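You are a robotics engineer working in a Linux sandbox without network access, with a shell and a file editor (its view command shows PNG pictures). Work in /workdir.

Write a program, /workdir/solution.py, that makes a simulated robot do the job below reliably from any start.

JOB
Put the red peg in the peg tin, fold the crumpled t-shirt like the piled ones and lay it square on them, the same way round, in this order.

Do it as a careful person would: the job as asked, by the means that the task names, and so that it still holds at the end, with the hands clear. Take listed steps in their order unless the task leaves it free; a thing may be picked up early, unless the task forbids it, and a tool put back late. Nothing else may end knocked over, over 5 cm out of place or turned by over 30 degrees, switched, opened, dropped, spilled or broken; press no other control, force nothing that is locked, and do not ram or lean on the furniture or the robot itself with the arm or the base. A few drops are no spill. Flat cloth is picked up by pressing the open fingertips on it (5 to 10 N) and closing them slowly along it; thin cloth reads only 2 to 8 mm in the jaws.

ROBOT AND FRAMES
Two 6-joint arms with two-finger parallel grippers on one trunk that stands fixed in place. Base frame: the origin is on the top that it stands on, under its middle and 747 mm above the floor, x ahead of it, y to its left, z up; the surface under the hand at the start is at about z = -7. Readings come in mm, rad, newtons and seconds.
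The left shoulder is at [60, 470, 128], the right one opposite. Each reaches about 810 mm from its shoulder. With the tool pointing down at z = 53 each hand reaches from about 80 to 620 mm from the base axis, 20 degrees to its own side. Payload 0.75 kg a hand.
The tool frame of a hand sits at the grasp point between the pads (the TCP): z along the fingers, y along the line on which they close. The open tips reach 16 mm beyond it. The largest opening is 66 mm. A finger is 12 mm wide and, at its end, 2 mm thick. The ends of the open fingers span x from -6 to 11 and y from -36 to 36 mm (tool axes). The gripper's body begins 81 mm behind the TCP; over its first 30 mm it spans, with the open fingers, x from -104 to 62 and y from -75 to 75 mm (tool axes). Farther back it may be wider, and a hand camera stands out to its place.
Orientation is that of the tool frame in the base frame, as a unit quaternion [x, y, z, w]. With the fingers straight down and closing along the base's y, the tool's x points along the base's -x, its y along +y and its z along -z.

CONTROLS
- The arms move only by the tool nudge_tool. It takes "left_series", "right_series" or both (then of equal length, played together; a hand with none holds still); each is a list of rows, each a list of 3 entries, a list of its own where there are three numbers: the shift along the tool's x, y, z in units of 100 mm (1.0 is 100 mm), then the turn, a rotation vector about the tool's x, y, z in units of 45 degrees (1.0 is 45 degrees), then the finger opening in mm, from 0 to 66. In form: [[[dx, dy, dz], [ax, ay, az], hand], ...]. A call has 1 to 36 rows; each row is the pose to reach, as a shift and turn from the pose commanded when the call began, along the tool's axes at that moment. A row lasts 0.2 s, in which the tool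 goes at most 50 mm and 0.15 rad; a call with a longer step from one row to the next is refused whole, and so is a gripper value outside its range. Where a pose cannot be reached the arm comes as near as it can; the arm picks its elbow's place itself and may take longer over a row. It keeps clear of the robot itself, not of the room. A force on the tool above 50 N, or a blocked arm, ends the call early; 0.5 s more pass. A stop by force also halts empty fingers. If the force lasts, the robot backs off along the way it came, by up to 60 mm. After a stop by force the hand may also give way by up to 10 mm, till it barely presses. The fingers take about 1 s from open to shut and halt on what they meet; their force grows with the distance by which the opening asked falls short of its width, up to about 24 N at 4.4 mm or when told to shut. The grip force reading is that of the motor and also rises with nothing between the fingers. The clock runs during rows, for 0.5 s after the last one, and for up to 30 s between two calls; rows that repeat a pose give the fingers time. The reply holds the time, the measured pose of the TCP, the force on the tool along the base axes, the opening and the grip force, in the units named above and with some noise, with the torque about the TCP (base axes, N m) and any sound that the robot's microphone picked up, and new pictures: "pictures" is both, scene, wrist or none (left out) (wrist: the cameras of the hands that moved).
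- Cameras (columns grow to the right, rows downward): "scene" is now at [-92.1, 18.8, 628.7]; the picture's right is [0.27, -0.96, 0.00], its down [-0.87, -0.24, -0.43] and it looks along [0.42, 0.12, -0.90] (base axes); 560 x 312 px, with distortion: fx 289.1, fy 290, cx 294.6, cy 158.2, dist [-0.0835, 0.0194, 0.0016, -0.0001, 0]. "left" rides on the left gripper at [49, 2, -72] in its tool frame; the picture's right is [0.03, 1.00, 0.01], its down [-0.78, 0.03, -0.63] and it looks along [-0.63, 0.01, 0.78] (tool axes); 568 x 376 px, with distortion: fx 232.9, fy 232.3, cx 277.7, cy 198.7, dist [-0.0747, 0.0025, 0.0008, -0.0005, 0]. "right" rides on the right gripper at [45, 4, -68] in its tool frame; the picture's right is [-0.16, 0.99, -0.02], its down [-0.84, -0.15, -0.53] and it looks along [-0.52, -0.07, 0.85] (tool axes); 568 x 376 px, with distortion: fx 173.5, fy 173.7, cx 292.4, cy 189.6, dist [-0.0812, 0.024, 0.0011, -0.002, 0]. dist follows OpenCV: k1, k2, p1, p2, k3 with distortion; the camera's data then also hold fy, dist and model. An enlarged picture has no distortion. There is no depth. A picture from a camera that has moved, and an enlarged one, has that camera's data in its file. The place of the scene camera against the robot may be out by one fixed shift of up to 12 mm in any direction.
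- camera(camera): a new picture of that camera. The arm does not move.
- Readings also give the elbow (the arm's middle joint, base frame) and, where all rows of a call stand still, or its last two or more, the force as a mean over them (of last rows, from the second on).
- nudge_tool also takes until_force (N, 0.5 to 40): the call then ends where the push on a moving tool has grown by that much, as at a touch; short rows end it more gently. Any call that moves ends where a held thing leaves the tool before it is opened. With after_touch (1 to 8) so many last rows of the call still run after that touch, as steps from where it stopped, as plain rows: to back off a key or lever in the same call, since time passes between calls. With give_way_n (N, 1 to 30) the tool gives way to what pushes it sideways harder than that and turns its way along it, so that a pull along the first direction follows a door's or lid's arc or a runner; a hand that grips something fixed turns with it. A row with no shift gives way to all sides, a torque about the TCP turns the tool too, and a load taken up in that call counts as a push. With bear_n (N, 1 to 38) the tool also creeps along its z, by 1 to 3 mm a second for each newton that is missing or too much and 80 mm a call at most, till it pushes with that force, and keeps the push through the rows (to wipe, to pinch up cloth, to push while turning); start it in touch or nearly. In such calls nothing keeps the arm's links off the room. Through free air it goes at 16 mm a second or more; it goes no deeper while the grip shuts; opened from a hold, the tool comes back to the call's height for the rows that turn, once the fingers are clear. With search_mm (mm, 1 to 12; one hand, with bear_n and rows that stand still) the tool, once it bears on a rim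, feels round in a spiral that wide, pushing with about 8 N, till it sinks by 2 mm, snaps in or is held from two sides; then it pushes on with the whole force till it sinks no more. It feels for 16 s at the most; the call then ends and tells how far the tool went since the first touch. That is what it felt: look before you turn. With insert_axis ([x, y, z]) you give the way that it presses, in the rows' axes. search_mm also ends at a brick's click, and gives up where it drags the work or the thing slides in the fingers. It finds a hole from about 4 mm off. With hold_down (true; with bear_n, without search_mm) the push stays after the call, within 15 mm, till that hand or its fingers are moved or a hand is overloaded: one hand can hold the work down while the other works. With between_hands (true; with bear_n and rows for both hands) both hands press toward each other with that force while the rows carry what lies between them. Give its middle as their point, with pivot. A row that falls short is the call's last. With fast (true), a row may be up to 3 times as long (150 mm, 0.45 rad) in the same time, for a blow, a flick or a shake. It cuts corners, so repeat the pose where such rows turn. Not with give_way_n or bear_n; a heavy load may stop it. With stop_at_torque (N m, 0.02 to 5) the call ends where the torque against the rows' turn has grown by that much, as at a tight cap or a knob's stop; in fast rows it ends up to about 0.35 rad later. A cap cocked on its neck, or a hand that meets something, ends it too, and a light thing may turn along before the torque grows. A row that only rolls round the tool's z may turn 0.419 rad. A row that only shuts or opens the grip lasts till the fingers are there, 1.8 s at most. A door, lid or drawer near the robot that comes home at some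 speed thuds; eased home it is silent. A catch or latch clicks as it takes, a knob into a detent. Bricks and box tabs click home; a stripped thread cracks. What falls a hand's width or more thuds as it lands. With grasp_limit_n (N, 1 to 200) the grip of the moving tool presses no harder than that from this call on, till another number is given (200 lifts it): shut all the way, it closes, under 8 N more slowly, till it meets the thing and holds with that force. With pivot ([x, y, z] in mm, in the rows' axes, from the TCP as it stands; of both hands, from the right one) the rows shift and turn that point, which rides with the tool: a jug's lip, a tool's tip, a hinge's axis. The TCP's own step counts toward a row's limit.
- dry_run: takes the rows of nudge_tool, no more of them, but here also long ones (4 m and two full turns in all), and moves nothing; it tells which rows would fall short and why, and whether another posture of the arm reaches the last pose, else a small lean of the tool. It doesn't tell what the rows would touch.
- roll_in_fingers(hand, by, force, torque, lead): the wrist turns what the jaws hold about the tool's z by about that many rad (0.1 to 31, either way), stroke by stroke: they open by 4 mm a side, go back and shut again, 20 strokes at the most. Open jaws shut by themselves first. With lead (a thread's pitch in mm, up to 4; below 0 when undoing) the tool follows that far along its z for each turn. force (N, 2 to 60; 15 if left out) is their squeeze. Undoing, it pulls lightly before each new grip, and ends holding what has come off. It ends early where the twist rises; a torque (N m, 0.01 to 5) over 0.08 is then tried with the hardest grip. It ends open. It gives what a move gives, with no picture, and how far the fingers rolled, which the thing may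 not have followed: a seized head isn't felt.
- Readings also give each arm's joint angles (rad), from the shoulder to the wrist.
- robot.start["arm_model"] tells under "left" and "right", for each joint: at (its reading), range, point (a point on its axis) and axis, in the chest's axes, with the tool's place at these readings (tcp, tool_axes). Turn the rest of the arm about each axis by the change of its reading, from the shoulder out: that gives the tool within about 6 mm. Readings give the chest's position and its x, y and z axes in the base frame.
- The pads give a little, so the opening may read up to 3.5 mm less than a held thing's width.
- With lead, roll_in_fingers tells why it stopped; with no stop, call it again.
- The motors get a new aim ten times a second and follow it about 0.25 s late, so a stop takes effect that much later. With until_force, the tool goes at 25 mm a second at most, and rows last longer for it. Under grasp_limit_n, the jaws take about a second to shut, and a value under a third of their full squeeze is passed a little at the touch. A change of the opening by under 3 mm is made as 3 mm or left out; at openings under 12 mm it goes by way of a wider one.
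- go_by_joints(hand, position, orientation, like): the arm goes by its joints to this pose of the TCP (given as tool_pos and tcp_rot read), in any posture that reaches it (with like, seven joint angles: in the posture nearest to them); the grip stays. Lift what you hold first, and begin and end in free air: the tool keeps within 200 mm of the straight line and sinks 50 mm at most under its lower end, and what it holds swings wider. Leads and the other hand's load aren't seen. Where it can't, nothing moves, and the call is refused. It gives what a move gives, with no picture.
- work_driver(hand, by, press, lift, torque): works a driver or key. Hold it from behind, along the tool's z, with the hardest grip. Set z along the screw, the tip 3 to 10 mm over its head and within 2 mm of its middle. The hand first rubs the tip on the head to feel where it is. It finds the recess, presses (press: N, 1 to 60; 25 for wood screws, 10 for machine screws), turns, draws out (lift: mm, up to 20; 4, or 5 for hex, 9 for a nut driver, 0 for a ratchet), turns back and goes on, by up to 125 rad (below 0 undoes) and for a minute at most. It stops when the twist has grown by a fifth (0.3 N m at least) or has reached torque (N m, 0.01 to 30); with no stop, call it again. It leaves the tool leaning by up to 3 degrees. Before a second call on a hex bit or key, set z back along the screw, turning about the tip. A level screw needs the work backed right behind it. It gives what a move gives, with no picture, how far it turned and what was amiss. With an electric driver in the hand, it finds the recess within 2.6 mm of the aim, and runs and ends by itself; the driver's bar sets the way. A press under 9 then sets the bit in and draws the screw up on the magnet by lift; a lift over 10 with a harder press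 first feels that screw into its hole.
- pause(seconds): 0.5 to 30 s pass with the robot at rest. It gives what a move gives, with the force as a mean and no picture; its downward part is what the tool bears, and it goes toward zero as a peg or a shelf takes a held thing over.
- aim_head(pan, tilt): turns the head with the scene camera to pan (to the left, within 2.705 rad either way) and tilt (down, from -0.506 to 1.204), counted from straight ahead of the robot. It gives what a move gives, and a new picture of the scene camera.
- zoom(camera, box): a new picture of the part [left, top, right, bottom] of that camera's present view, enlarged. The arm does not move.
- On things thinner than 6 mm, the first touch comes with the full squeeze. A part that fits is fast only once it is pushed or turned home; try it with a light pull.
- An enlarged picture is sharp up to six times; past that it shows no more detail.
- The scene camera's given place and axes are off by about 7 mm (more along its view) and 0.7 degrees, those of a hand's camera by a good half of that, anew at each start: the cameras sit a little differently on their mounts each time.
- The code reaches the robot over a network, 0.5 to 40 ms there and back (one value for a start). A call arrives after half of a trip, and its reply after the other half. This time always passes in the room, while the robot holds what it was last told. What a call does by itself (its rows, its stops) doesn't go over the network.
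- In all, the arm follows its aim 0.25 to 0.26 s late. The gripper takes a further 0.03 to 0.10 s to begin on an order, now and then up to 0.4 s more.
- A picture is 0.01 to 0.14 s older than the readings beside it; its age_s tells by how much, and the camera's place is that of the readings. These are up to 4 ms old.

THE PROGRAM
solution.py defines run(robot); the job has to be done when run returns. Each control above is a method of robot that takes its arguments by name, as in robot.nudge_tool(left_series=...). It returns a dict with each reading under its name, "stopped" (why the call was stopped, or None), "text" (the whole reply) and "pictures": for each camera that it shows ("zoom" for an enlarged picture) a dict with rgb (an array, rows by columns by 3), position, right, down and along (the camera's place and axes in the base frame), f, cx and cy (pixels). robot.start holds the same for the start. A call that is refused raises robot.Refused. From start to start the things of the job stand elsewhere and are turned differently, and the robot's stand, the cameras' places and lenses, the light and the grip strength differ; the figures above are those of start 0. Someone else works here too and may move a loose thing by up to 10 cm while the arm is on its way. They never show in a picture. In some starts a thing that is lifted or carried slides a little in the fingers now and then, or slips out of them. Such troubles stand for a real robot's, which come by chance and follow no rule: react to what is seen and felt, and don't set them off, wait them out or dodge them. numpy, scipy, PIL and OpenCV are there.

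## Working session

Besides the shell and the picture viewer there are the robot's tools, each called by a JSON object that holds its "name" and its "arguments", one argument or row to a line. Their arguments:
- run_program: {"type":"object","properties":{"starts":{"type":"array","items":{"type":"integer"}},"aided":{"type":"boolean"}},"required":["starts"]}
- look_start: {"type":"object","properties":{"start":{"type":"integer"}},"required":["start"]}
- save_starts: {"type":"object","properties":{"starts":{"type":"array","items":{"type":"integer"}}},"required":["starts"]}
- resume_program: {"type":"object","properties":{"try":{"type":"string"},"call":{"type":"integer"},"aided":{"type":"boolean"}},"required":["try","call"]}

Start 0 reads:
t: 0.0
left_tool_pos: [346.2, 234.1, 220.8]
left_tcp_rot: [0.002, 1.0, 0.006, -0.008]
left_contact_force: [0.4, 0.7, 0.5]
left_ft_torque: [0.02, 0.0, 0.01]
left_opening: 66.0
left_finger_force: 0.0
left_joint angles: [0.688, 0.052, 0.0, 1.532, 0.002, 1.578, 0.682]
left_elbow: [117.8, 422.1, 424.9]
right_tool_pos: [331.9, -115.5, 259.0]
right_tcp_rot: [-0.004, 1.0, -0.009, -0.007]
right_contact_force: [0.1, 0.6, -0.1]
right_ft_torque: [0.04, 0.01, -0.02]
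right_opening: 66.0
right_finger_force: 0.1
right_joint angles: [0.916, 0.353, 0.0, 0.984, 0.002, 1.827, 0.908]
right_elbow: [157.1, -344.1, 388.9]
chest position: [0.0, -0.2, 127.9]
chest axes: [[1.0, 0.0, 0.0], [0.0, 1.0, 0.0], [0.0, 0.0, 1.0]]
head pan, tilt: [0.271, 1.121]
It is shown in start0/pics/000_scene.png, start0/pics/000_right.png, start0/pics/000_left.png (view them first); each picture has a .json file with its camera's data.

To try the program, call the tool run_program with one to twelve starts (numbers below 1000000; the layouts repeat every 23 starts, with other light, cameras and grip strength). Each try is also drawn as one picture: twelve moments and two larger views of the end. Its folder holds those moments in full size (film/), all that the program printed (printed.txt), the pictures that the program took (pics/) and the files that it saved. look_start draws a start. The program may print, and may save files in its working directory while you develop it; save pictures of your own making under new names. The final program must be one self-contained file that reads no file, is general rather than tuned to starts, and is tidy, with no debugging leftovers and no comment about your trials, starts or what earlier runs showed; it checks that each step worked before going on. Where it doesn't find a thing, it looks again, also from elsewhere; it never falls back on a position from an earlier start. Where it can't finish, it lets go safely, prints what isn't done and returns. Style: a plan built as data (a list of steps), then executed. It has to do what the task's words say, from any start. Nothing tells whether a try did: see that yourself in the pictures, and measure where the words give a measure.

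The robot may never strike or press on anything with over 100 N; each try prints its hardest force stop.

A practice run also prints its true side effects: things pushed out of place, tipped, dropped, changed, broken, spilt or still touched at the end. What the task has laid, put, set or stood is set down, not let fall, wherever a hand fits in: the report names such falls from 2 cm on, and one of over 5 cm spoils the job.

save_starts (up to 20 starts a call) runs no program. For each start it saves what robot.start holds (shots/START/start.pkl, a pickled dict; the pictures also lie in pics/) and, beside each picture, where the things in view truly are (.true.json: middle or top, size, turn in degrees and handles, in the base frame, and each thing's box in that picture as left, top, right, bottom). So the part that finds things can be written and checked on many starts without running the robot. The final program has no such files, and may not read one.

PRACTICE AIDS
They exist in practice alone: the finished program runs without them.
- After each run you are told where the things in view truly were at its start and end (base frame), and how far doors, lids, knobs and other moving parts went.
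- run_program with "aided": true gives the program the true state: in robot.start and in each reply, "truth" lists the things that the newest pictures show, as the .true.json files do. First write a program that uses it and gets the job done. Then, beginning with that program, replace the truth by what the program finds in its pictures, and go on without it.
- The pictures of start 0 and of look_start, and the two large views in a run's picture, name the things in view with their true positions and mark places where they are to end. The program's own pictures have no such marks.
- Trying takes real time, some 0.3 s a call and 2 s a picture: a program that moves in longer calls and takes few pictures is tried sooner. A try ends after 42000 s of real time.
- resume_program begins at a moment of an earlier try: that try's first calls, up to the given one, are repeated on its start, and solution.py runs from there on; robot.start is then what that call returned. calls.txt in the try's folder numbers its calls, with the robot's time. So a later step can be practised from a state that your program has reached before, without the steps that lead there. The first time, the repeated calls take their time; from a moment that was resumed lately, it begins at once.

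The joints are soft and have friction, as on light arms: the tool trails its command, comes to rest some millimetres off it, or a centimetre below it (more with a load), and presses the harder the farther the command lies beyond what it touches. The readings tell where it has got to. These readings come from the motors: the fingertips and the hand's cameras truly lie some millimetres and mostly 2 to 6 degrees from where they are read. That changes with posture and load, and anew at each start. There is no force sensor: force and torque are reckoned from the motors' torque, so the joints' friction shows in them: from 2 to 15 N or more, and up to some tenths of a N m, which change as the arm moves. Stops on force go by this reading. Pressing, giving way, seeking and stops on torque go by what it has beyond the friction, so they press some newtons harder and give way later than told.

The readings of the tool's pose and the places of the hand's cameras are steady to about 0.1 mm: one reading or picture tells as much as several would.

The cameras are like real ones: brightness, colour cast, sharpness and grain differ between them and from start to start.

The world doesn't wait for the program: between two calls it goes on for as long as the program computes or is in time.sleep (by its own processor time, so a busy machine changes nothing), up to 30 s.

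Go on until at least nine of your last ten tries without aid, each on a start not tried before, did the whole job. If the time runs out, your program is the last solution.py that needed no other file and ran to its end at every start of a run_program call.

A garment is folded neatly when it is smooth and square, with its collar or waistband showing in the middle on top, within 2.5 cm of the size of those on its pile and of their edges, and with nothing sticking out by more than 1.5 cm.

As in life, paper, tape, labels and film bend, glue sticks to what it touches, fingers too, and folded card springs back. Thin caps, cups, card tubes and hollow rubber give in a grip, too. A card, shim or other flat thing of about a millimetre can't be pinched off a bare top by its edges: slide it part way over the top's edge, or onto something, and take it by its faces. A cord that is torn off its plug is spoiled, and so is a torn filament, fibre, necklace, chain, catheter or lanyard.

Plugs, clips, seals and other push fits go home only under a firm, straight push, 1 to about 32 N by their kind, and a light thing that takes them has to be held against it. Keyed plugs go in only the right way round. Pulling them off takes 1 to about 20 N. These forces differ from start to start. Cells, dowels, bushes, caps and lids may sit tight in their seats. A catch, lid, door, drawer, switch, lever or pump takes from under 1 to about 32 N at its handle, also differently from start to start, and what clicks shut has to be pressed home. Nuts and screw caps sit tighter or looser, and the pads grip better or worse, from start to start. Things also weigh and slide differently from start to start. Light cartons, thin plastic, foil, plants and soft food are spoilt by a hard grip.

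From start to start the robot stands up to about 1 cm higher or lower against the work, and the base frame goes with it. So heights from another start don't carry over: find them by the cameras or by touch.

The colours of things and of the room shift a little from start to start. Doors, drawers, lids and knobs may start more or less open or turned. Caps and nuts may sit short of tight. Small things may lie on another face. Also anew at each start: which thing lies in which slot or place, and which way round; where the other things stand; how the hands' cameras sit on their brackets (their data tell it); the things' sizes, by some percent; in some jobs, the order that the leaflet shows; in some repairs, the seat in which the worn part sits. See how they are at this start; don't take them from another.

```bash
cd /workdir; ls -laR . | head -50; cat start0/pics/*.json; nproc; free -g; python3 -c "import cv2, scipy, numpy, sys; print(cv2.__version__, scipy.__version__, numpy.__version__, sys.version)"
```

```text
.:
total 16
drwxr-xr-x  4 agent agent 4096 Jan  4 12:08 .
drwxr-xr-x 22 root  root  4096 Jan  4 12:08 ..
drwxr-xr-x  2 agent agent 4096 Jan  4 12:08 pics
drwxr-xr-x  3 agent agent 4096 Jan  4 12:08 start0

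./pics:
total 8
drwxr-xr-x 2 agent agent 4096 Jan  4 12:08 .
drwxr-xr-x 4 agent agent 4096 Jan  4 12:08 ..

./start0:
total 12
drwxr-xr-x 3 agent agent 4096 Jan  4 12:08 .
drwxr-xr-x 4 agent agent 4096 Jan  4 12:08 ..
drwxr-xr-x 2 agent agent 4096 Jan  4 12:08 pics

./start0/pics:
total 856
drwxr-xr-x 2 agent agent   4096 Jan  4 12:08 .
drwxr-xr-x 3 agent agent   4096 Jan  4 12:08 ..
-rw-r--r-- 1 agent agent    274 Jan  1  1970 000_left.json
-rw-r--r-- 1 agent agent 307069 Jan  1  1970 000_left.png
-rw-r--r-- 1 agent agent    271 Jan  1  1970 000_right.json
-rw-r--r-- 1 agent agent 272412 Jan  1  1970 000_right.png
-rw-r--r-- 1 agent agent    273 Jan  1  1970 000_scene.json
-rw-r--r-- 1 agent agent 271527 Jan  1  1970 000_scene.png
{"position": [297.6, 235.6, 292.9], "right": [-0.0255, 0.9996, 0.0052], "down": [0.7877, 0.0169, 0.6158], "along": [0.6155, 0.0198, -0.7879], "f": 232.9, "cx": 277.7, "cy": 198.7, "fy": 232.3, "dist": [-0.0747, 0.0025, 0.0008, -0.0005, 0], "model": "radial", "age_s": 0.039}{"position": [287.6, -111.5, 327.2], "right": [0.1588, 0.9873, 0.006], "down": [0.8446, -0.139, 0.5171], "along": [0.5114, -0.077, -0.8559], "f": 173.5, "cx": 292.4, "cy": 189.6, "fy": 173.7, "dist": [-0.0812, 0.024, 0.0011, -0.002, 0], "model": "radial", "age_s": 0.056}{"position": [-92.1, 18.8, 628.7], "right": [0.2675, -0.9636, 0.0], "down": [-0.8678, -0.2409, -0.4346], "along": [0.4188, 0.1162, -0.9006], "f": 289.1, "cx": 294.6, "cy": 158.2, "fy": 290.0, "dist": [-0.0835, 0.0194, 0.0016, -0.0001, 0], "model": "radial", "age_s": 0.044}2
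               total        used        free      shared  buff/cache   available
Mem:               3           0           3           0           0           3
Swap:              0           0           0
4.12.0 1.16.1 2.3.5 3.13.15 (main, Aug  5 2026, 12:25:43) [GCC 15.3.0]
```

View /workdir/start0/pics/000_scene.png

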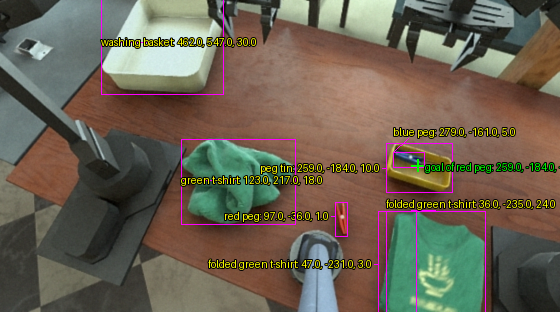

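View /workdir/start0/pics/000_right.png

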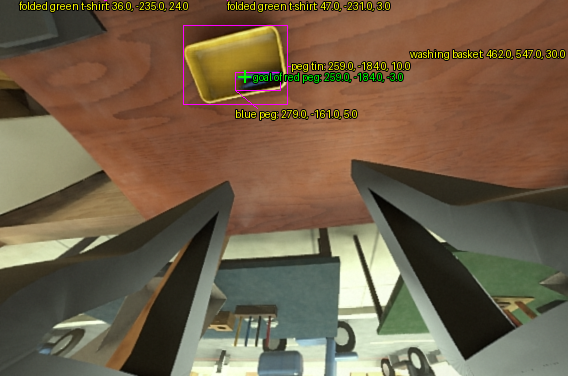

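View /workdir/start0/pics/000_left.png

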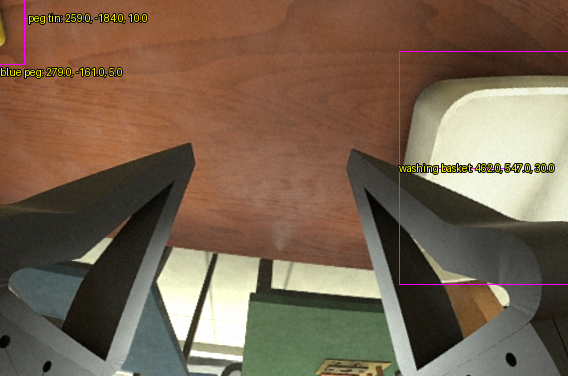

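{"name": "save_starts", "arguments": {
  "starts": [0,1,2,3,4,5,6,7,8,9,10,11,12,13,14,15,16,17,18,19]
}}

```text
shots/0: start.pkl, pics/000_scene.true.json, pics/000_right.true.json, pics/000_left.true.json
shots/1: start.pkl, pics/000_scene.true.json, pics/000_right.true.json, pics/000_left.true.json
shots/2: start.pkl, pics/000_scene.true.json, pics/000_right.true.json, pics/000_left.true.json
shots/3: start.pkl, pics/000_scene.true.json, pics/000_right.true.json, pics/000_left.true.json
shots/4: start.pkl, pics/000_scene.true.json, pics/000_right.true.json, pics/000_left.true.json
shots/5: start.pkl, pics/000_scene.true.json, pics/000_right.true.json, pics/000_left.true.json
shots/6: start.pkl, pics/000_scene.true.json, pics/000_right.true.json, pics/000_left.true.json
shots/7: start.pkl, pics/000_scene.true.json, pics/000_right.true.json, pics/000_left.true.json
shots/8: start.pkl, pics/000_scene.true.json, pics/000_right.true.json, pics/000_left.true.json
shots/9: start.pkl, pics/000_scene.true.json, pics/000_right.true.json, pics/000_left.true.json
shots/10: start.pkl, pics/000_scene.true.json, pics/000_right.true.json, pics/000_left.true.json
shots/11: start.pkl, pics/000_scene.true.json, pics/000_right.true.json, pics/000_left.true.json
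shots/12: start.pkl, pics/000_scene.true.json, pics/000_right.true.json, pics/000_left.true.json
shots/13: start.pkl, pics/000_scene.true.json, pics/000_right.true.json, pics/000_left.true.json
shots/14: start.pkl, pics/000_scene.true.json, pics/000_right.true.json, pics/000_left.true.json
shots/15: start.pkl, pics/000_scene.true.json, pics/000_right.true.json, pics/000_left.true.json
shots/16: start.pkl, pics/000_scene.true.json, pics/000_right.true.json, pics/000_left.true.json
shots/17: start.pkl, pics/000_scene.true.json, pics/000_right.true.json, pics/000_left.true.json
shots/18: start.pkl, pics/000_scene.true.json, pics/000_right.true.json, pics/000_left.true.json
shots/19: start.pkl, pics/000_scene.true.json, pics/000_right.true.json, pics/000_left.true.json
```

{"name": "look_start", "arguments": {
  "start": 1
}}

```text
t: 0.0
left_tool_pos: [309.1, 172.8, 261.7]
left_tcp_rot: [0.002, 1.0, 0.009, -0.007]
left_contact_force: [-0.2, 0.1, 0.4]
left_ft_torque: [0.01, -0.01, 0.01]
left_opening: 66.1
left_finger_force: 0.1
left_joint angles: [0.873, 0.12, 0.0, 1.307, 0.0, 1.737, 0.869]
left_elbow: [121.0, 397.0, 419.1]
right_tool_pos: [284.9, -37.8, 252.0]
right_tcp_rot: [-0.004, 1.0, -0.011, -0.006]
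right_contact_force: [0.7, 0.2, 0.1]
right_ft_torque: [-0.02, 0.01, 0.01]
right_opening: 66.1
right_finger_force: 0.0
right_joint angles: [1.089, 0.559, 0.0, 0.67, 0.002, 1.939, 1.082]
right_elbow: [157.0, -283.9, 351.1]
chest position: [0.0, 0.1, 128.1]
chest axes: [[1.0, 0.0004, 0.0], [-0.0004, 1.0, 0.0], [0.0, 0.0, 1.0]]
head pan, tilt: [0.269, 1.143]
pictures: runs/002_start1/pics/000_scene.png, runs/002_start1/pics/000_right.png, runs/002_start1/pics/000_left.png
```

```bash
cd /workdir; ls; ls runs runs/*; cat shots/0/pics/000_scene.true.json; echo; cat shots/1/pics/000_scene.true.json; python3 -c "
import pickle
d=pickle.load(open('shots/0/start.pkl','rb'))
for k,v in d.items():
    if k=='pictures':
        for c,p in v.items(): print(c,{a:(b if a!='rgb' else b.shape) for a,b in p.items()})
    else: print(k,':',v)
"
```

```text
pics
runs
shots
start0
runs:
002_start1

runs/002_start1:
pics
{"time_s": 0.0, "things": [{"name": "red peg", "centre": [97.0, -36.0, 1.0], "size": [68.0, 18.0, 16.0], "yaw": 22.0, "tilt": 0, "foot_top_z": [-7.0, 9.0], "box": [335, 202, 347, 236]}, {"name": "peg tin", "top": [259.0, -184.0, -3.0], "size": [125.0, 65.0], "yaw": -94.0}, {"name": "green t-shirt", "centre": [123.0, 217.0, 18.0], "corners": [[32.0, 170.0, 16.0], [185.0, 98.0, 0.0], [191.0, 309.0, 0.0], [29.0, 288.0, -2.0]], "top_z": 66.0, "own_corners": [[137.0, 205.0, -6.0], [124.0, 270.0, -6.0], [116.0, 312.0, -2.0], [160.0, 126.0, -6.0]], "lies_open": 0.24, "neck": [161.0, 325.0, -6.0], "box": [181, 139, 295, 224]}, {"name": "blue peg", "centre": [279.0, -161.0, 5.0], "size": [68.0, 18.0, 16.0], "yaw": -94.0, "tilt": 0, "foot_top_z": [-3.0, 13.0], "box": [393, 152, 424, 167]}, {"name": "peg tin", "centre": [259.0, -184.0, 10.0], "size": [137.0, 76.0, 34.0], "yaw": -94.0,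 "tilt": 0, "foot_top_z": [-7.0, 27.0], "box": [386, 143, 452, 192]}, {"name": "washing basket", "centre": [462.0, 547.0, 30.0], "size": [310.0, 258.0, 74.0], "yaw": 11.0, "tilt": 0, "foot_top_z": [-7.0, 66.0], "box": [101, -6, 223, 94]}, {"name": "folded green t-shirt", "centre": [36.0, -235.0, 24.0], "size": [189.0, 229.0, 21.0], "yaw": -93.0, "tilt": 0, "foot_top_z": [14.0, 34.0], "box": [386, 211, 485, 332]}, {"name": "folded green t-shirt", "centre": [47.0, -231.0, 3.0], "size": [189.0, 229.0, 21.0], "yaw": -95.0, "tilt": 0, "foot_top_z": [-10.0, 15.0], "box": [378, 211, 416, 313]}]}
{"time_s": 0.0, "things": [{"name": "red peg", "centre": [273.0, 63.0, 6.0], "size": [69.0, 18.0, 16.0], "yaw": -23.0, "tilt": 0, "foot_top_z": [-2.0, 14.0], "box": [283, 123, 301, 143]}, {"name": "peg tin", "top": [337.0, -160.0, 1.0], "size": [136.0, 64.0], "yaw": -117.0}, {"name": "green t-shirt", "centre": [82.0, 176.0, 23.0], "corners": [[-5.0, 125.0, 29.0], [142.0, 56.0, 5.0], [152.0, 267.0, 5.0], [-10.0, 249.0, 3.0]], "top_z": 71.0, "own_corners": [[96.0, 164.0, -1.0], [84.0, 230.0, -1.0], [77.0, 271.0, 3.0], [118.0, 84.0, -1.0]], "lies_open": 0.24, "neck": [122.0, 284.0, -1.0], "box": [187, 149, 284, 221]}, {"name": "blue peg", "centre": [366.0, -145.0, 9.0], "size": [69.0, 18.0, 16.0], "yaw": -117.0, "tilt": 0, "foot_top_z": [1.0, 17.0], "box": [355, 114, 378, 132]}, {"name": "peg tin", "centre": [337.0, -160.0, 14.0], "size": [149.0, 75.0, 33.0], "yaw": -117.0, "tilt": 0, "foot_top_z": [-2.0, 31.0], "box": [343, 107, 400, 155]}, {"name": "folded green t-shirt", "centre": [8.0, -235.0, 29.0], "size": [189.0, 229.0, 21.0], "yaw": -95.0, "tilt": 0, "foot_top_z": [19.0, 39.0], "box": [343, 202, 434, 318]}, {"name": "folded green t-shirt", "centre": [18.0, -234.0, 8.0], "size": [189.0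, 229.0, 21.0], "yaw": -98.0, "tilt": 0, "foot_top_z": [-5.0, 20.0], "box": [338, 201, 375, 284]}, {"name": "washing basket", "centre": [464.0, 498.0, 31.0], "size": [308.0, 244.0, 66.0], "yaw": 42.0, "tilt": 0, "foot_top_z": [-2.0, 64.0], "box": [131, 9, 230, 102]}]}stopped : None
text : t: 0.0
left_tool_pos: [346.2, 234.1, 220.8]
left_tcp_rot: [0.002, 1.0, 0.006, -0.008]
left_contact_force: [0.4, 0.7, 0.5]
left_ft_torque: [0.02, 0.0, 0.01]
left_opening: 66.0
left_finger_force: 0.0
left_joint angles: [0.688, 0.052, 0.0, 1.532, 0.002, 1.578, 0.682]
left_elbow: [117.8, 422.1, 424.9]
right_tool_pos: [331.9, -115.5, 259.0]
right_tcp_rot: [-0.004, 1.0, -0.009, -0.007]
right_contact_force: [0.1, 0.6, -0.1]
right_ft_torque: [0.04, 0.01, -0.02]
right_opening: 66.0
right_finger_force: 0.1
right_joint angles: [0.916, 0.353, 0.0, 0.984, 0.002, 1.827, 0.908]
right_elbow: [157.1, -344.1, 388.9]
chest position: [0.0, -0.2, 127.9]
chest axes: [[1.0, 0.0, 0.0], [0.0, 1.0, 0.0], [0.0, 0.0, 1.0]]
head pan, tilt: [0.271, 1.121]
t : 0.0
left_tool_pos : [346.2, 234.1, 220.8]
left_tcp_rot : [0.002, 1.0, 0.006, -0.008]
left_contact_force : [0.4, 0.7, 0.5]
left_ft_torque : [0.02, 0.0, 0.01]
left_opening : 66.0
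left_finger_force : 0.0
left_joint angles : [0.688, 0.052, 0.0, 1.532, 0.002, 1.578, 0.682]
left_elbow : [117.8, 422.1, 424.9]
right_tool_pos : [331.9, -115.5, 259.0]
right_tcp_rot : [-0.004, 1.0, -0.009, -0.007]
right_contact_force : [0.1, 0.6, -0.1]
right_ft_torque : [0.04, 0.01, -0.02]
right_opening : 66.0
right_finger_force : 0.1
right_joint angles : [0.916, 0.353, 0.0, 0.984, 0.002, 1.827, 0.908]
right_elbow : [157.1, -344.1, 388.9]
chest position : [0.0, -0.2, 127.9]
chest axes : [[1.0, 0.0, 0.0], [0.0, 1.0, 0.0], [0.0, 0.0, 1.0]]
head pan, tilt : [0.271, 1.121]
scene {'position': array([-92.1,  18.8, 628.7]), 'right': array([ 0.2675, -0.9636,  0.    ]), 'down': array([-0.8678, -0.2409, -0.4346]), 'along': array([ 0.4188,  0.1162, -0.9006]), 'f': 289.1, 'cx': 294.6, 'cy': 158.2, 'fy': 290.0, 'dist': array([-0.0835,  0.0194,  0.0016, -0.0001,  0.    ]), 'model': 'radial', 'age_s': 0.044, 'rgb': (312, 560, 3)}
right {'position': array([ 287.6, -111.5,  327.2]), 'right': array([0.1588, 0.9873, 0.006 ]), 'down': array([ 0.8446, -0.139 ,  0.5171]), 'along': array([ 0.5114, -0.077 , -0.8559]), 'f': 173.5, 'cx': 292.4, 'cy': 189.6, 'fy': 173.7, 'dist': array([-0.0812,  0.024 ,  0.0011, -0.002 ,  0.    ]), 'model': 'radial', 'age_s': 0.056, 'rgb': (376, 568, 3)}
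left {'position': array([297.6, 235.6, 292.9]), 'right': array([-0.0255,  0.9996,  0.0052]), 'down': array([0.7877, 0.0169, 0.6158]), 'along': array([ 0.6155,  0.0198, -0.7879]), 'f': 232.9, 'cx': 277.7, 'cy': 198.7, 'fy': 232.3, 'dist': array([-0.0747,  0.0025,  0.0008, -0.0005,  0.    ]), 'model': 'radial', 'age_s': 0.039, 'rgb': (376, 568, 3)}
arm_model : {'left': {'at': [0.68818, 0.05166, 0.0, 1.53275, 0.0014, 1.57743, 0.68295], 'range': [[-3.05433, 3.05433], [-1.81514, 1.22173], [0.0, 0.0], [0.03491, 3.10669], [-3.05433, 3.05433], [-1.8326, 2.19911], [-3.05433, 3.05433]], 'point': [[60.0, 470.0, -48.0], [60.0, 470.0, 0.0], [60.0, 470.0, 0.0], [117.9, 422.4, 296.6], [272.4, 295.4, 293.8], [349.6, 231.8, 292.4], [347.8, 233.1, 187.7]], 'axis': [[0.0, 0.0, -1.0], [0.6352, 0.7724, 0.0], [0.0, 0.0, 0.0], [0.6352, 0.7724, 0.0], [-0.7723, 0.6351, 0.0137], [0.6352, 0.7724, -0.0014], [0.0166, -0.0119, 0.9998]], 'slides': [False, False, False, False, False, False, False], 'tcp': [346.3, 234.2, 92.7], 'tool_axes': [[-0.9999, 0.0043, 0.0159], [0.0045, 0.9999, 0.0119], [-0.0158, 0.0119, -0.9998]]}, 'right': {'at': [0.91595, 0.35221, 0.0, 0.98471, 0.00122, 1.82771, 0.90757], 'range': [[-3.05433, 3.05433], [-1.81514, 1.22173], [0.0, 0.0], [0.03491, 3.10669], [-3.05433, 3.05433], [-1.8326, 2.19911], [-3.05433, 3.05433]], 'point': [[60.0, -470.0, -48.0], [60.0, -470.0, 0.0], [60.0, -470.0, 0.0], [157.1, -343.6, 261.1], [275.5, -189.3, 307.5], [334.8, -112.1, 330.7], [333.2, -114.0, 225.9]], 'axis': [[0.0, 0.0, 1.0], [-0.7931, 0.609, 0.0], [0.0, 0.0, 0.0], [-0.7931, 0.609, 0.0], [0.5924, 0.7715, 0.2319], [-0.7933, 0.6088, 0.0012], [-0.015, -0.0175, -0.9997]], 'slides': [False, False, False, False, False, False, False], 'tcp': [331.9, -115.6, 131.0], 'tool_axes': [[-0.9999, -0.0078, 0.0143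], [-0.0081, 0.9998, -0.0173], [-0.0142, -0.0175, -0.9997]]}}
```

```bash
cd /workdir; mkdir -p tmp; python3 -c "
import pickle,numpy as np,cv2
ims=[pickle.load(open(f'shots/{i}/start.pkl','rb'))['pictures']['scene']['rgb'] for i in range(20)]
for k in range(2):
    s=ims[k*12:(k+1)*12]
    while len(s)<12: s.append(np.zeros_like(ims[0]))
    m=np.vstack([np.hstack(s[r*3:r*3+3]) for r in range(4)])
    cv2.imwrite(f'tmp/m{k}.png',m[:,:,::-1])
"; pip list 2>/dev/null; which gcc g++ cc clang
```

```text
which: no gcc in (/usr/local/sbin:/usr/local/bin:/usr/sbin:/usr/bin:/sbin:/bin)
which: no g++ in (/usr/local/sbin:/usr/local/bin:/usr/sbin:/usr/bin:/sbin:/bin)
which: no cc in (/usr/local/sbin:/usr/local/bin:/usr/sbin:/usr/bin:/sbin:/bin)
which: no clang in (/usr/local/sbin:/usr/local/bin:/usr/sbin:/usr/bin:/sbin:/bin)
```

View /workdir/tmp/m0.png

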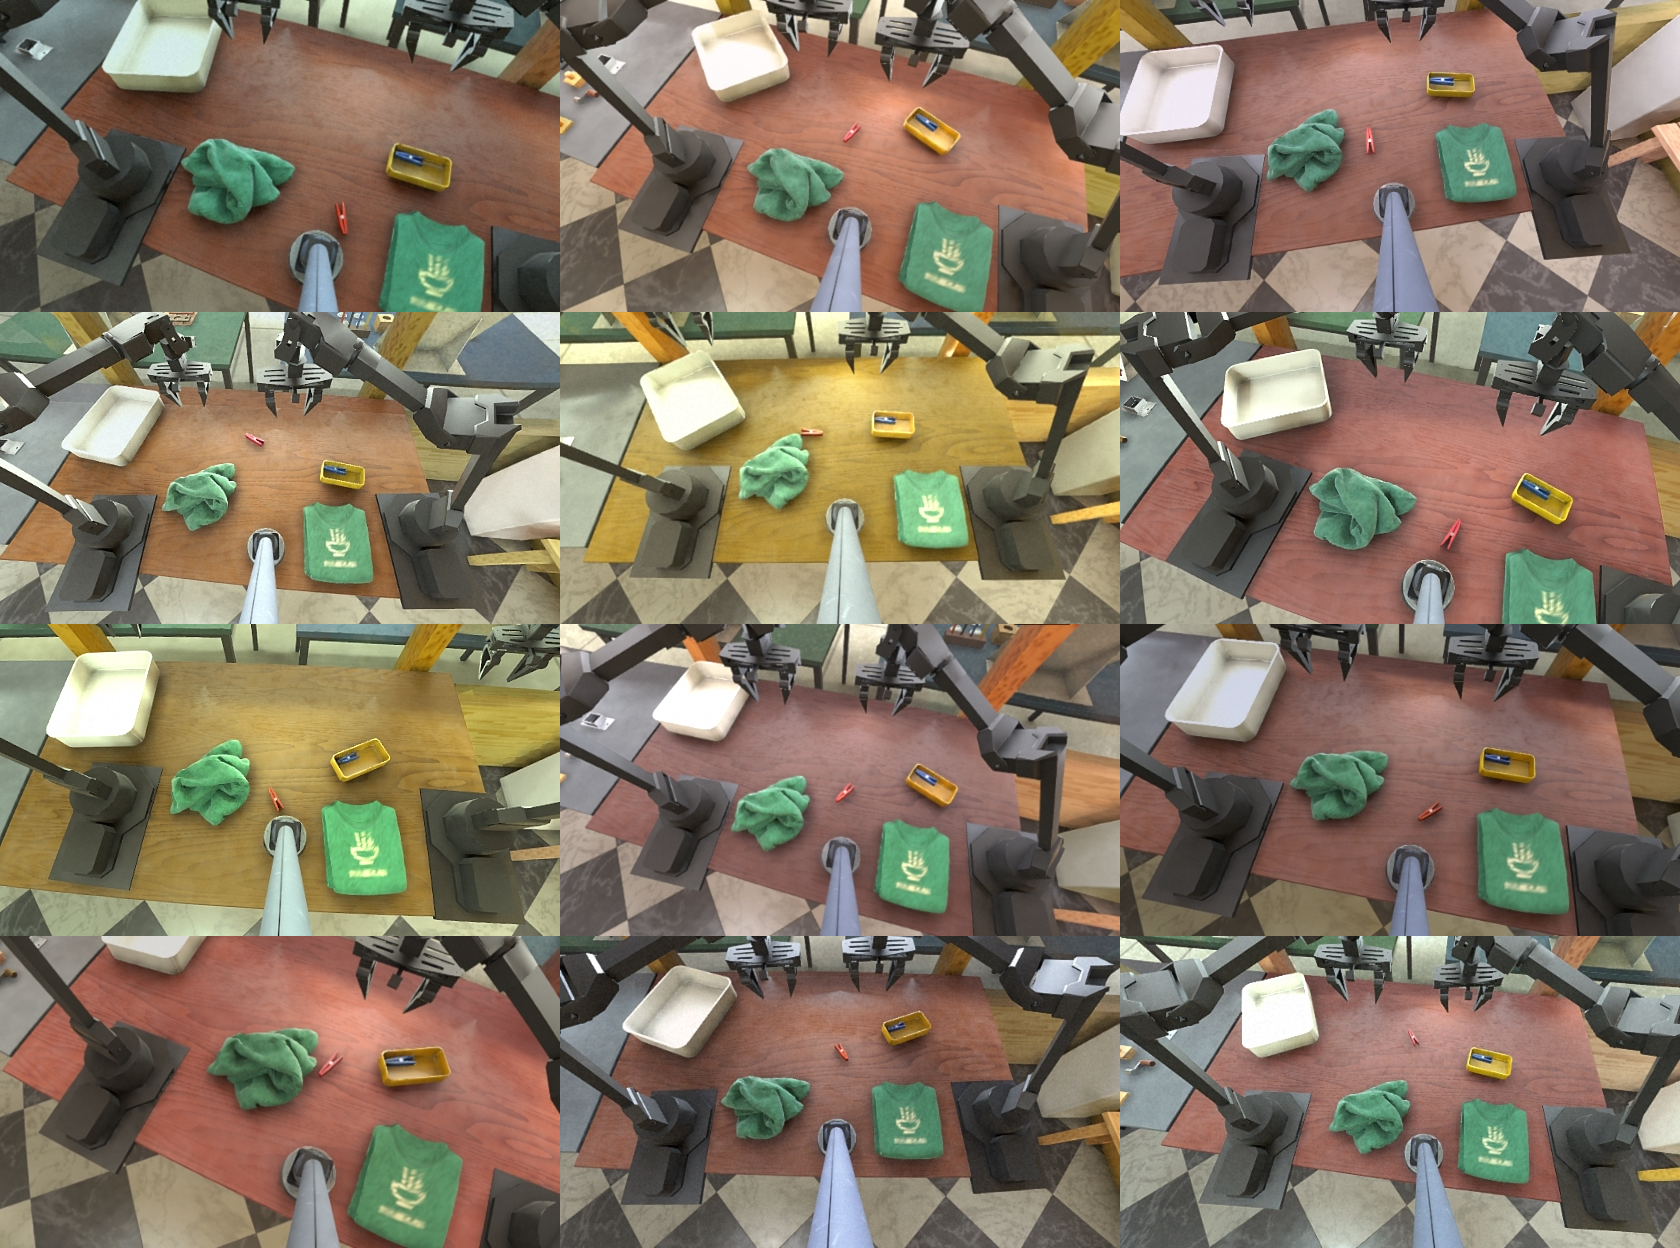

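View /workdir/tmp/m1.png

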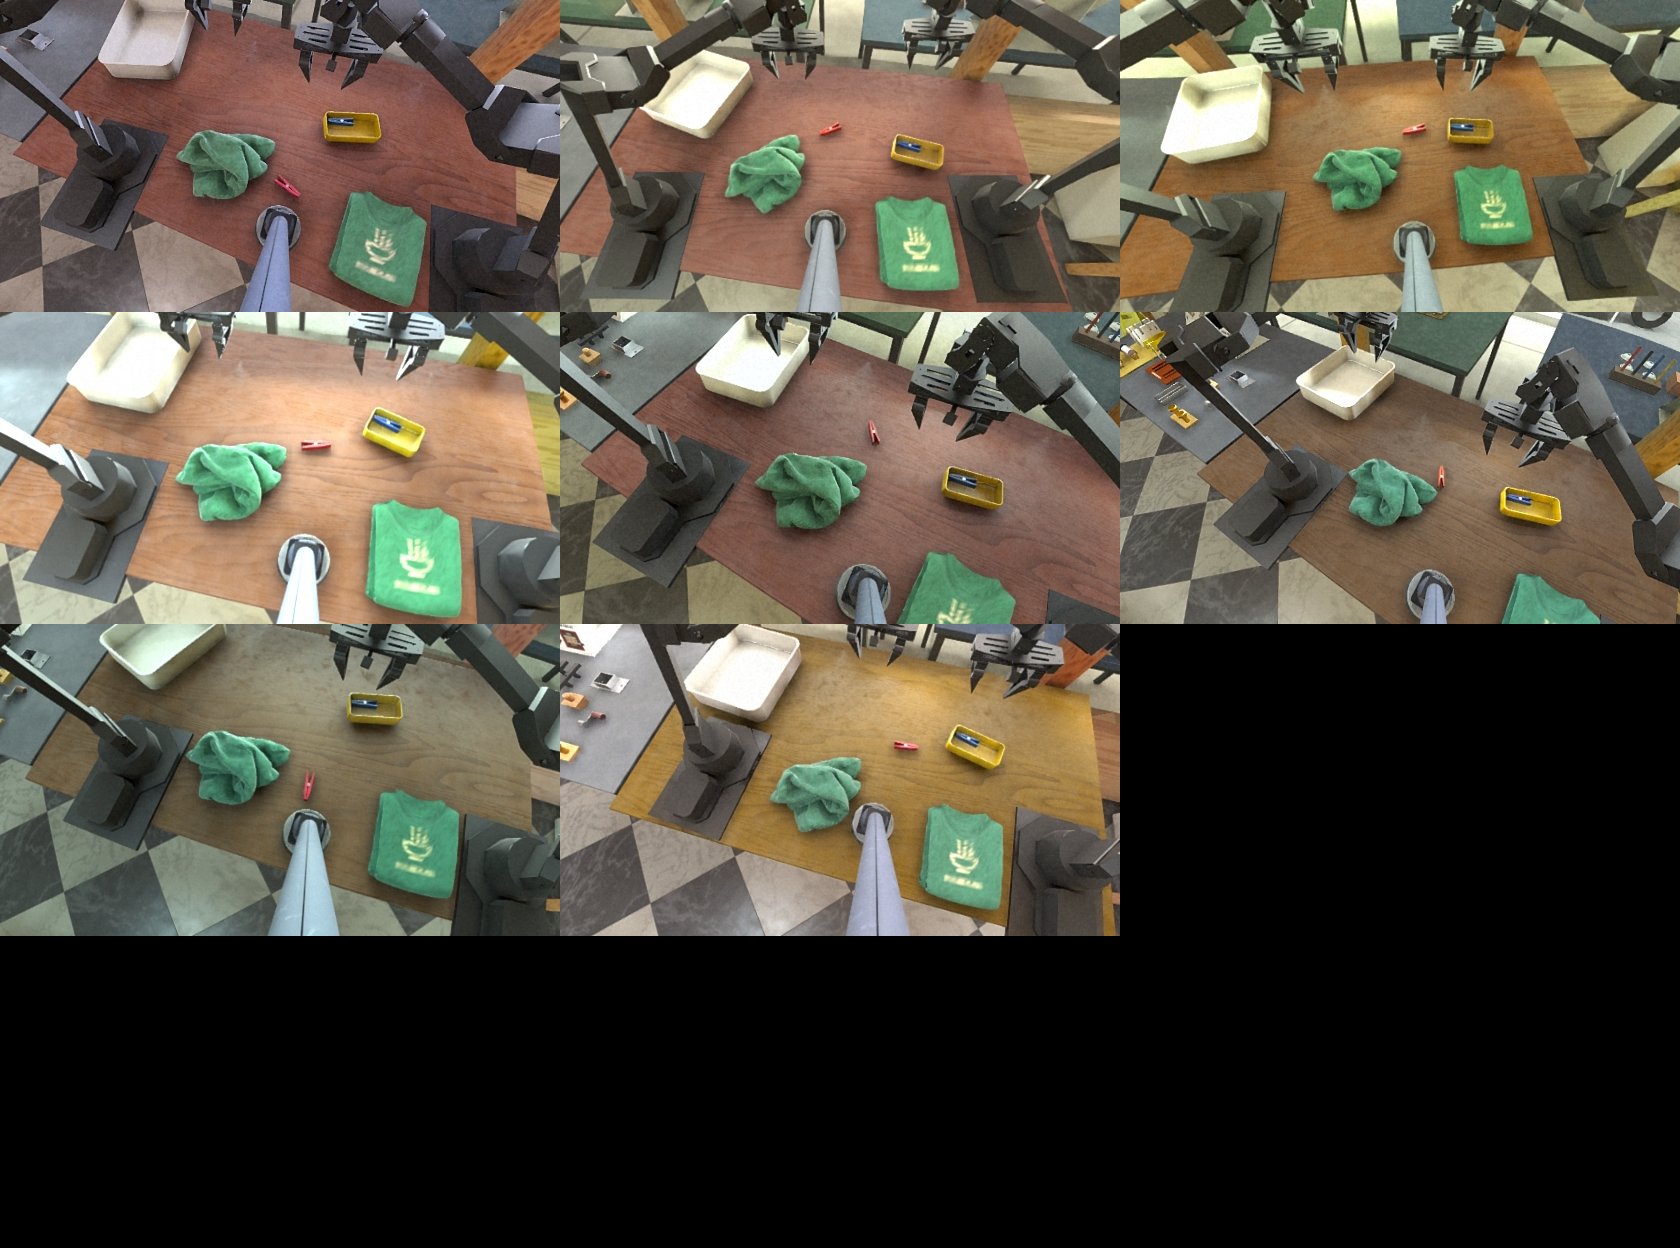

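```bash
cd /workdir; python3 -c "
import json,numpy as np,pickle
for i in range(20):
    T={}
    for c in ['scene','left','right']:
        for t in json.load(open(f'shots/{i}/pics/000_{c}.true.json'))['things']:
            if 'centre' in t: T.setdefault(t['name'],[]).append(t)
    s=T['green t-shirt'][0]
    oc=np.array(s['own_corners']);n=np.array(s['neck']);c=np.array(s['centre'])
    d=n-oc[3]; a=np.arctan2(d[1],d[0])
    R=np.array([[np.cos(a),np.sin(a)],[-np.sin(a),np.cos(a)]])
    p=pickle.load(open(f'shots/{i}/start.pkl','rb'))['pictures']
    f=lambda n:(T[n][0]['centre'],T[n][0]['size'],T[n][0]['yaw'])
    print(i,'shirt',c[:2],round(np.degrees(a)),s['lies_open'],np.round((np.vstack([oc,n])-c)[:,:2]@R.T).astype(int).tolist())
    print('    peg',*f('red peg'),T['red peg'][0]['tilt'],'tin',*f('peg tin'),'pile',*f('folded green t-shirt'),'bask',*f('washing basket'),'f',p['scene']['f'],p['left']['f'],p['right']['f'],p['scene']['position'])
" | sed 's/\.0//g'
```

```text
0 shirt [123. 217.] 90 0.24 [[-12, -14], [53, -1], [95, 7], [-91, -37], [108, -37]]
    peg [97, -36, 1] [68, 18, 16] 22 0 tin [259, -184, 10] [137, 76, 34] -94 pile [36, -235, 24] [189, 229, 21] -93 bask [462, 547, 30] [310, 258, 74] 11 f 289.1 232.9 173.5 [-92.1  18.8 628.7]
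1 shirt [ 82. 176.] 89 0.24 [[-12, -14], [54, -1], [95, 7], [-91, -38], [109, -38]]
    peg [273, 63, 6] [69, 18, 16] -23 0 tin [337, -160, 14] [149, 75, 33] -117 pile [8, -235, 29] [189, 229, 21] -95 bask [464, 498, 31] [308, 244, 66] 42 f 240.3 155.2 152.5 [-94.1  18.2 627.1]
2 shirt [171. 227.] 127 0.24 [[-12, -15], [53, -1], [95, 8], [-91, -38], [108, -38]]
    peg [186, 58, 6] [78, 21, 16] -177 0 tin [360, -199, 14] [143, 69, 32] -96 pile [103, -227, 29] [189, 229, 21] -89 bask [375, 636, 34] [295, 249, 72] 4 f 234.1 189 210.7 [-96.1  -4.4 623.9]
3 shirt [171. 202.] 115 0.24 [[-12, -14], [53, -2], [95, 7], [-92, -38], [108, -38]]
    peg [388, 44, 0] [78, 20, 16] -123 0 tin [232, -255, 11] [139, 70, 37] -103 pile [20, -204, 23] [189, 229, 21] -93 bask [457, 578, 25] [323, 234, 65] -13 f 208.2 158.8 199.5 [-86.1   0.  631.5]
4 shirt [151. 206.] 133 0.24 [[-12, -15], [53, -1], [95, 7], [-91, -37], [108, -37]]
    peg [286, 109, 3] [73, 19, 17] 86 0 tin [311, -159, 13] [133, 80, 37] -94 pile [35, -241, 26] [189, 229, 21] -91 bask [414, 529, 30] [326, 241, 70] 35 f 216.9 179 233.8 [-9.670e+01  500e-01  6.234e+02]
5 shirt [121. 207.] 91 0.24 [[-12, -15], [53, -2], [94, 7], [-92, -38], [108, -38]]
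    peg [129, -20, 0] [74, 19, 16] 166 0 tin [283, -207, 9] [129, 73, 33] -105 pile [39, -248, 23] [189, 229, 21] -84 bask [364, 581, 27] [287, 251, 70] -55 f 282.4 203.7 157.4 [-85.8  25.3 635.7]
6 shirt [137. 202.] 137 0.24 [[-12, -14], [54, -2], [95, 7], [-91, -38], [109, -38]]Traceback (most recent call last):
  File "<string>", line 15, in <module>
    print('    peg',*f('red peg'),T['red peg'][0]['tilt'],'tin',*f('peg tin'),'pile',*f('folded green t-shirt'),'bask',*f('washing basket'),'f',p['scene']['f'],p['left']['f'],p['right']['f'],p['scene']['position'])
                                                                                      ~^^^^^^^^^^^^^^^^^^^^^^^^
  File "<string>", line 13, in <lambda>
    f=lambda n:(T[n][0]['centre'],T[n][0]['size'],T[n][0]['yaw'])
                ~^^^
KeyError: 'folded green t-shirt'
```

{"name": "save_starts", "arguments": {
  "starts": [20,21,22,23,24,25,46,47,100,101,102,103,104,105,106,107,108,109,110,111]
}}

```text
shots/20: start.pkl, pics/000_scene.true.json, pics/000_right.true.json, pics/000_left.true.json
shots/21: start.pkl, pics/000_scene.true.json, pics/000_right.true.json, pics/000_left.true.json
shots/22: start.pkl, pics/000_scene.true.json, pics/000_right.true.json, pics/000_left.true.json
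shots/23: start.pkl, pics/000_scene.true.json, pics/000_right.true.json, pics/000_left.true.json
shots/24: start.pkl, pics/000_scene.true.json, pics/000_right.true.json, pics/000_left.true.json
shots/25: start.pkl, pics/000_scene.true.json, pics/000_right.true.json, pics/000_left.true.json
shots/46: start.pkl, pics/000_scene.true.json, pics/000_right.true.json, pics/000_left.true.json
shots/47: start.pkl, pics/000_scene.true.json, pics/000_right.true.json, pics/000_left.true.json
shots/100: start.pkl, pics/000_scene.true.json, pics/000_right.true.json, pics/000_left.true.json
shots/101: start.pkl, pics/000_scene.true.json, pics/000_right.true.json, pics/000_left.true.json
shots/102: start.pkl, pics/000_scene.true.json, pics/000_right.true.json, pics/000_left.true.json
shots/103: start.pkl, pics/000_scene.true.json, pics/000_right.true.json, pics/000_left.true.json
shots/104: start.pkl, pics/000_scene.true.json, pics/000_right.true.json, pics/000_left.true.json
shots/105: start.pkl, pics/000_scene.true.json, pics/000_right.true.json, pics/000_left.true.json
shots/106: start.pkl, pics/000_scene.true.json, pics/000_right.true.json, pics/000_left.true.json
shots/107: start.pkl, pics/000_scene.true.json, pics/000_right.true.json, pics/000_left.true.json
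shots/108: start.pkl, pics/000_scene.true.json, pics/000_right.true.json, pics/000_left.true.json
shots/109: start.pkl, pics/000_scene.true.json, pics/000_right.true.json, pics/000_left.true.json
shots/110: start.pkl, pics/000_scene.true.json, pics/000_right.true.json, pics/000_left.true.json
shots/111: start.pkl, pics/000_scene.true.json, pics/000_right.true.json, pics/000_left.true.json
```

```bash
cd /workdir; cat > tmp/tab.py <<'E'
import json,numpy as np,pickle,os
for i in sorted(map(int,os.listdir('shots'))):
    T={}
    for c in ['scene','left','right']:
        for t in json.load(open(f'shots/{i}/pics/000_{c}.true.json'))['things']:
            if 'centre' in t: T.setdefault(t['name'],[]).append(t)
    nm=[k for k in T if k.endswith('t-shirt') and not k.startswith('folded')][0]
    s=T[nm][0]
    oc=np.array(s['own_corners']);n=np.array(s['neck']);c=np.array(s['centre'])
    d=n-oc[3]; a=np.arctan2(d[1],d[0])
    R=np.array([[np.cos(a),np.sin(a)],[-np.sin(a),np.cos(a)]])
    p=pickle.load(open(f'shots/{i}/start.pkl','rb'))['pictures']
    def f(n,sz=True):
        k=[k for k in T if n in k]
        if not k: return ['-']
        t=T[k[0]][0]
        return (t['centre'],t['size'] if sz else '',t['yaw'])
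    e=np.abs((np.vstack([oc,n])-c)[:,:2]@R.T-np.array([[-12, -14], [53, -1], [95, 7], [-91, -37], [108, -37]])).max()
    print(i,nm,c[:2],round(np.degrees(a)),round(e),'peg',*f('red peg',0),'tin',*f('peg tin'),'pile',*f('folded',0),'bask',*f('washing basket',0),'f',round(p['scene']['f']),[k for k in T if not any(w in k for w in ['red peg','blue peg','tin','basket','green t-shirt'])])
E
python3 tmp/tab.py | sed 's/\.0//g; s/, /,/g'
```

```text
0 green t-shirt [123. 217.] 90 0 peg [97,-36,1]  22 tin [259,-184,10] [137,76,34] -94 pile [36,-235,24]  -93 bask [462,547,30]  11 f 289 []
1 green t-shirt [ 82. 176.] 89 1 peg [273,63,6]  -23 tin [337,-160,14] [149,75,33] -117 pile [8,-235,29]  -95 bask [464,498,31]  42 f 240 []
2 green t-shirt [171. 227.] 127 1 peg [186,58,6]  -177 tin [360,-199,14] [143,69,32] -96 pile [103,-227,29]  -89 bask [375,636,34]  4 f 234 []
3 green t-shirt [171. 202.] 115 1 peg [388,44,0]  -123 tin [232,-255,11] [139,70,37] -103 pile [20,-204,23]  -93 bask [457,578,25]  -13 f 208 []
4 green t-shirt [151. 206.] 133 1 peg [286,109,3]  86 tin [311,-159,13] [133,80,37] -94 pile [35,-241,26]  -91 bask [414,529,30]  35 f 217 []
5 green t-shirt [121. 207.] 91 1 peg [129,-20,0]  166 tin [283,-207,9] [129,73,33] -105 pile [39,-248,23]  -84 bask [364,581,27]  -55 f 282 []
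6 green t-shirt [137. 202.] 137 1 peg [101,33,4]  -149 tin [231,-192,15] [149,76,36] -62 pile - bask [375,583,32]  6 f 238 []
7 green t-shirt [102. 216.] 129 1 peg [196,18,5]  -34 tin [268,-249,14] [146,75,33] -118 pile [19,-199,29]  -93 bask - f 218 []
8 green t-shirt [196. 206.] 106 1 peg [147,-29,1]  -46 tin [306,-216,10] [134,73,33] -92 pile [67,-242,25]  -87 bask - f 264 []
9 green t-shirt [198. 171.] 123 1 peg [252,42,6]  -20 tin [318,-135,16] [148,75,36] -61 pile [57,-188,30]  -90 bask [497,622,32]  2 f 305 []
10 green t-shirt [112. 202.] 88 1 peg [281,-25,6]  29 tin [361,-244,16] [151,77,36] -70 pile [51,-199,30]  -93 bask - f 221 []
11 green t-shirt [113. 150.] 117 1 peg [401,53,4]  -153 tin [301,-204,14] [136,77,35] -103 pile [54,-195,28]  -96 bask - f 221 []
12 green t-shirt [135. 174.] 102 1 peg [110,3,6]  65 tin [325,-128,15] [150,80,33] -77 pile [32,-235,30]  -97 bask [495,568,34]  11 f 255 []
13 green t-shirt [171. 163.] 125 1 peg [318,-11,6]  -63 tin [234,-275,17] [146,73,37] -106 pile [-18,-229,29]  -91 bask [459,440,32]  -22 f 230 []
14 green t-shirt [205. 146.] 93 1 peg [355,-21,3]  -76 tin [333,-197,14] [138,71,37] -96 pile [94,-218,27]  -92 bask - f 232 []
15 green t-shirt [159. 192.] 106 1 peg [279,18,7]  104 tin [349,-167,16] [135,81,35] -108 pile [54,-225,30]  -89 bask [461,556,37]  -3 f 288 []
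16 green t-shirt [172. 190.] 113 1 peg [382,118,7]  -147 tin [323,-153,16] [133,70,34] -83 pile [29,-180,30]  -97 bask [478,528,34]  3 f 289 []
17 green t-shirt [176. 220.] 94 1 peg [302,114,5]  -155 tin [338,-138,16] [149,72,37] -73 pile [56,-254,28]  -91 bask [491,604,33]  -3 f 240 []
18 green t-shirt [117. 213.] 98 1 peg [118,27,-1]  6 tin [384,-84,9] [142,75,36] -76 pile [61,-244,22]  -88 bask [455,585,26]  -23 f 270 []
19 green t-shirt [ 50. 159.] 121 1 peg [251,-32,2]  99 tin [304,-222,12] [147,76,37] -101 pile [0,-231,25]  -86 bask - f 236 []
20 green t-shirt [182. 183.] 91 1 peg [101,24,4]  43 tin [317,-199,13] [143,76,35] -94 pile [39,-232,26]  -95 bask - f 267 []
21 green t-shirt [169. 140.] 129 1 peg [114,-77,2]  -22 tin [322,-197,12] [150,71,34] -95 pile [12,-225,26]  -82 bask [365,543,30]  35 f 234 []
22 green t-shirt [224. 184.] 115 1 peg [296,19,6]  117 tin [325,-211,14] [140,69,34] -71 pile [67,-216,29]  -84 bask [423,569,31]  5 f 208 []
23 green t-shirt [123. 217.] 90 1 peg [97,-35,1]  22 tin [259,-184,10] [137,76,34] -94 pile [36,-235,24]  -93 bask - f 274 []
24 green t-shirt [ 82. 176.] 89 1 peg [273,62,6]  -23 tin [337,-160,14] [149,75,33] -117 pile [8,-235,29]  -95 bask [464,498,31]  42 f 267 []
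25 green t-shirt [171. 227.] 127 1 peg [186,58,6]  -177 tin [360,-199,14] [143,69,32] -96 pile [103,-227,29]  -89 bask [375,636,34]  4 f 228 []
46 green t-shirt [123. 217.] 90 1 peg [97,-35,1]  22 tin [259,-184,10] [137,76,34] -94 pile [36,-235,24]  -93 bask - f 225 []
47 green t-shirt [ 82. 176.] 89 1 peg [273,62,6]  -23 tin [337,-160,14] [149,75,33] -117 pile [8,-235,29]  -95 bask [464,498,31]  42 f 235 []
100 green t-shirt [196. 206.] 106 1 peg [147,-29,1]  -46 tin [306,-216,10] [134,73,33] -92 pile [67,-242,25]  -87 bask - f 246 []
101 green t-shirt [198. 171.] 123 1 peg [252,42,6]  -20 tin [318,-135,16] [148,75,36] -61 pile [57,-188,30]  -90 bask [497,622,32]  2 f 260 []
102 green t-shirt [112. 202.] 88 1 peg [281,-25,6]  29 tin [361,-244,16] [151,77,36] -70 pile [51,-199,30]  -93 bask [460,520,33]  -22 f 212 []
103 green t-shirt [113. 150.] 117 1 peg [401,53,4]  -153 tin [301,-204,14] [136,77,35] -103 pile [54,-195,28]  -96 bask - f 303 []
104 green t-shirt [135. 174.] 102 1 peg [110,3,6]  65 tin [325,-128,15] [150,80,33] -77 pile [32,-235,30]  -97 bask - f 254 []
105 green t-shirt [171. 163.] 125 1 peg [318,-11,6]  -63 tin [234,-275,17] [146,73,37] -106 pile [-18,-229,29]  -91 bask [459,440,32]  -22 f 281 []
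106 green t-shirt [205. 146.] 93 1 peg [355,-21,3]  -76 tin [333,-197,14] [138,71,37] -96 pile [94,-218,27]  -92 bask [447,605,33]  10 f 219 []
107 green t-shirt [159. 192.] 106 1 peg [279,18,7]  104 tin [349,-167,16] [135,81,35] -108 pile [54,-225,30]  -89 bask [461,556,37]  -3 f 250 []
108 green t-shirt [172. 190.] 113 1 peg [382,118,7]  -147 tin [323,-153,16] [133,70,34] -83 pile [29,-180,30]  -97 bask [478,528,34]  3 f 221 []
109 green t-shirt [176. 220.] 94 1 peg [302,114,5]  -155 tin [338,-138,16] [149,72,37] -73 pile [56,-254,28]  -91 bask [491,604,33]  -3 f 283 []
110 green t-shirt [117. 213.] 98 1 peg [118,27,-1]  6 tin [384,-84,9] [142,75,36] -76 pile [61,-244,22]  -88 bask - f 286 []
111 green t-shirt [ 50. 159.] 121 1 peg [251,-32,2]  99 tin [304,-222,12] [147,76,37] -101 pile [0,-231,25]  -86 bask [348,521,29]  -3 f 208 []
```

```bash
cd /workdir; cat > solution.py <<'E'
import numpy as np, cv2, pickle, time, os
def project(p, P):
    d=np.asarray(P,float)-p['position']
    x,y,z=d@p['right'],d@p['down'],d@p['along']
    return p['cx']+p['f']*x/z, p['cy']+p['f']*y/z
def run(robot):
    print(os.getcwd(), os.cpu_count())
    print(robot.start['truth'])
    t=time.time()
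    r=robot.aim_head(pan=0.0,tilt=1.15); print(r['text'],time.time()-t)
    p=r['pictures']['scene']
    for P,w in [((123,217,18),200),((36,-235,24),240),((0,0,0),120),((259,-184,10),120)]:
        u,v=project(p,P); h=w*312/560
        v=min(v,312-h/2)
        r=robot.zoom(camera='scene',box=[u-w/2,v-h/2,u+w/2,v+h/2]); print(r['text'],time.time()-t)
        print({k:(v if k!='rgb' else v.shape) for k,v in r['pictures']['zoom'].items()})
    u,v=project(p,(123,217,18))
    r=robot.zoom(camera='scene',box=[u-65,v-65,u+65,v+65]); print({k:(v if k!='rgb' else v.shape) for k,v in r['pictures']['zoom'].items()})
    r=robot.zoom(camera='scene',box=[0,0,560,312]); print({k:(v if k!='rgb' else v.shape) for k,v in r['pictures']['zoom'].items()})
    print(r['truth'])
    t=time.time()
    rows=[[[0.02*(i+1),0,0],[0,0,0],66] for i in range(30)]
    r=robot.nudge_tool(left_series=rows); print(r['text'],time.time()-t); print(r.keys(), r.get('truth'))
    r=robot.dry_run(left_series=[[[0,-3,0],[0,0,0],66],[[0,-5,0],[0,0,0],66]]); print(r)
    r=robot.pause(seconds=5); print(r['text'],time.time()-t)
E
```

```text
(no output)
```

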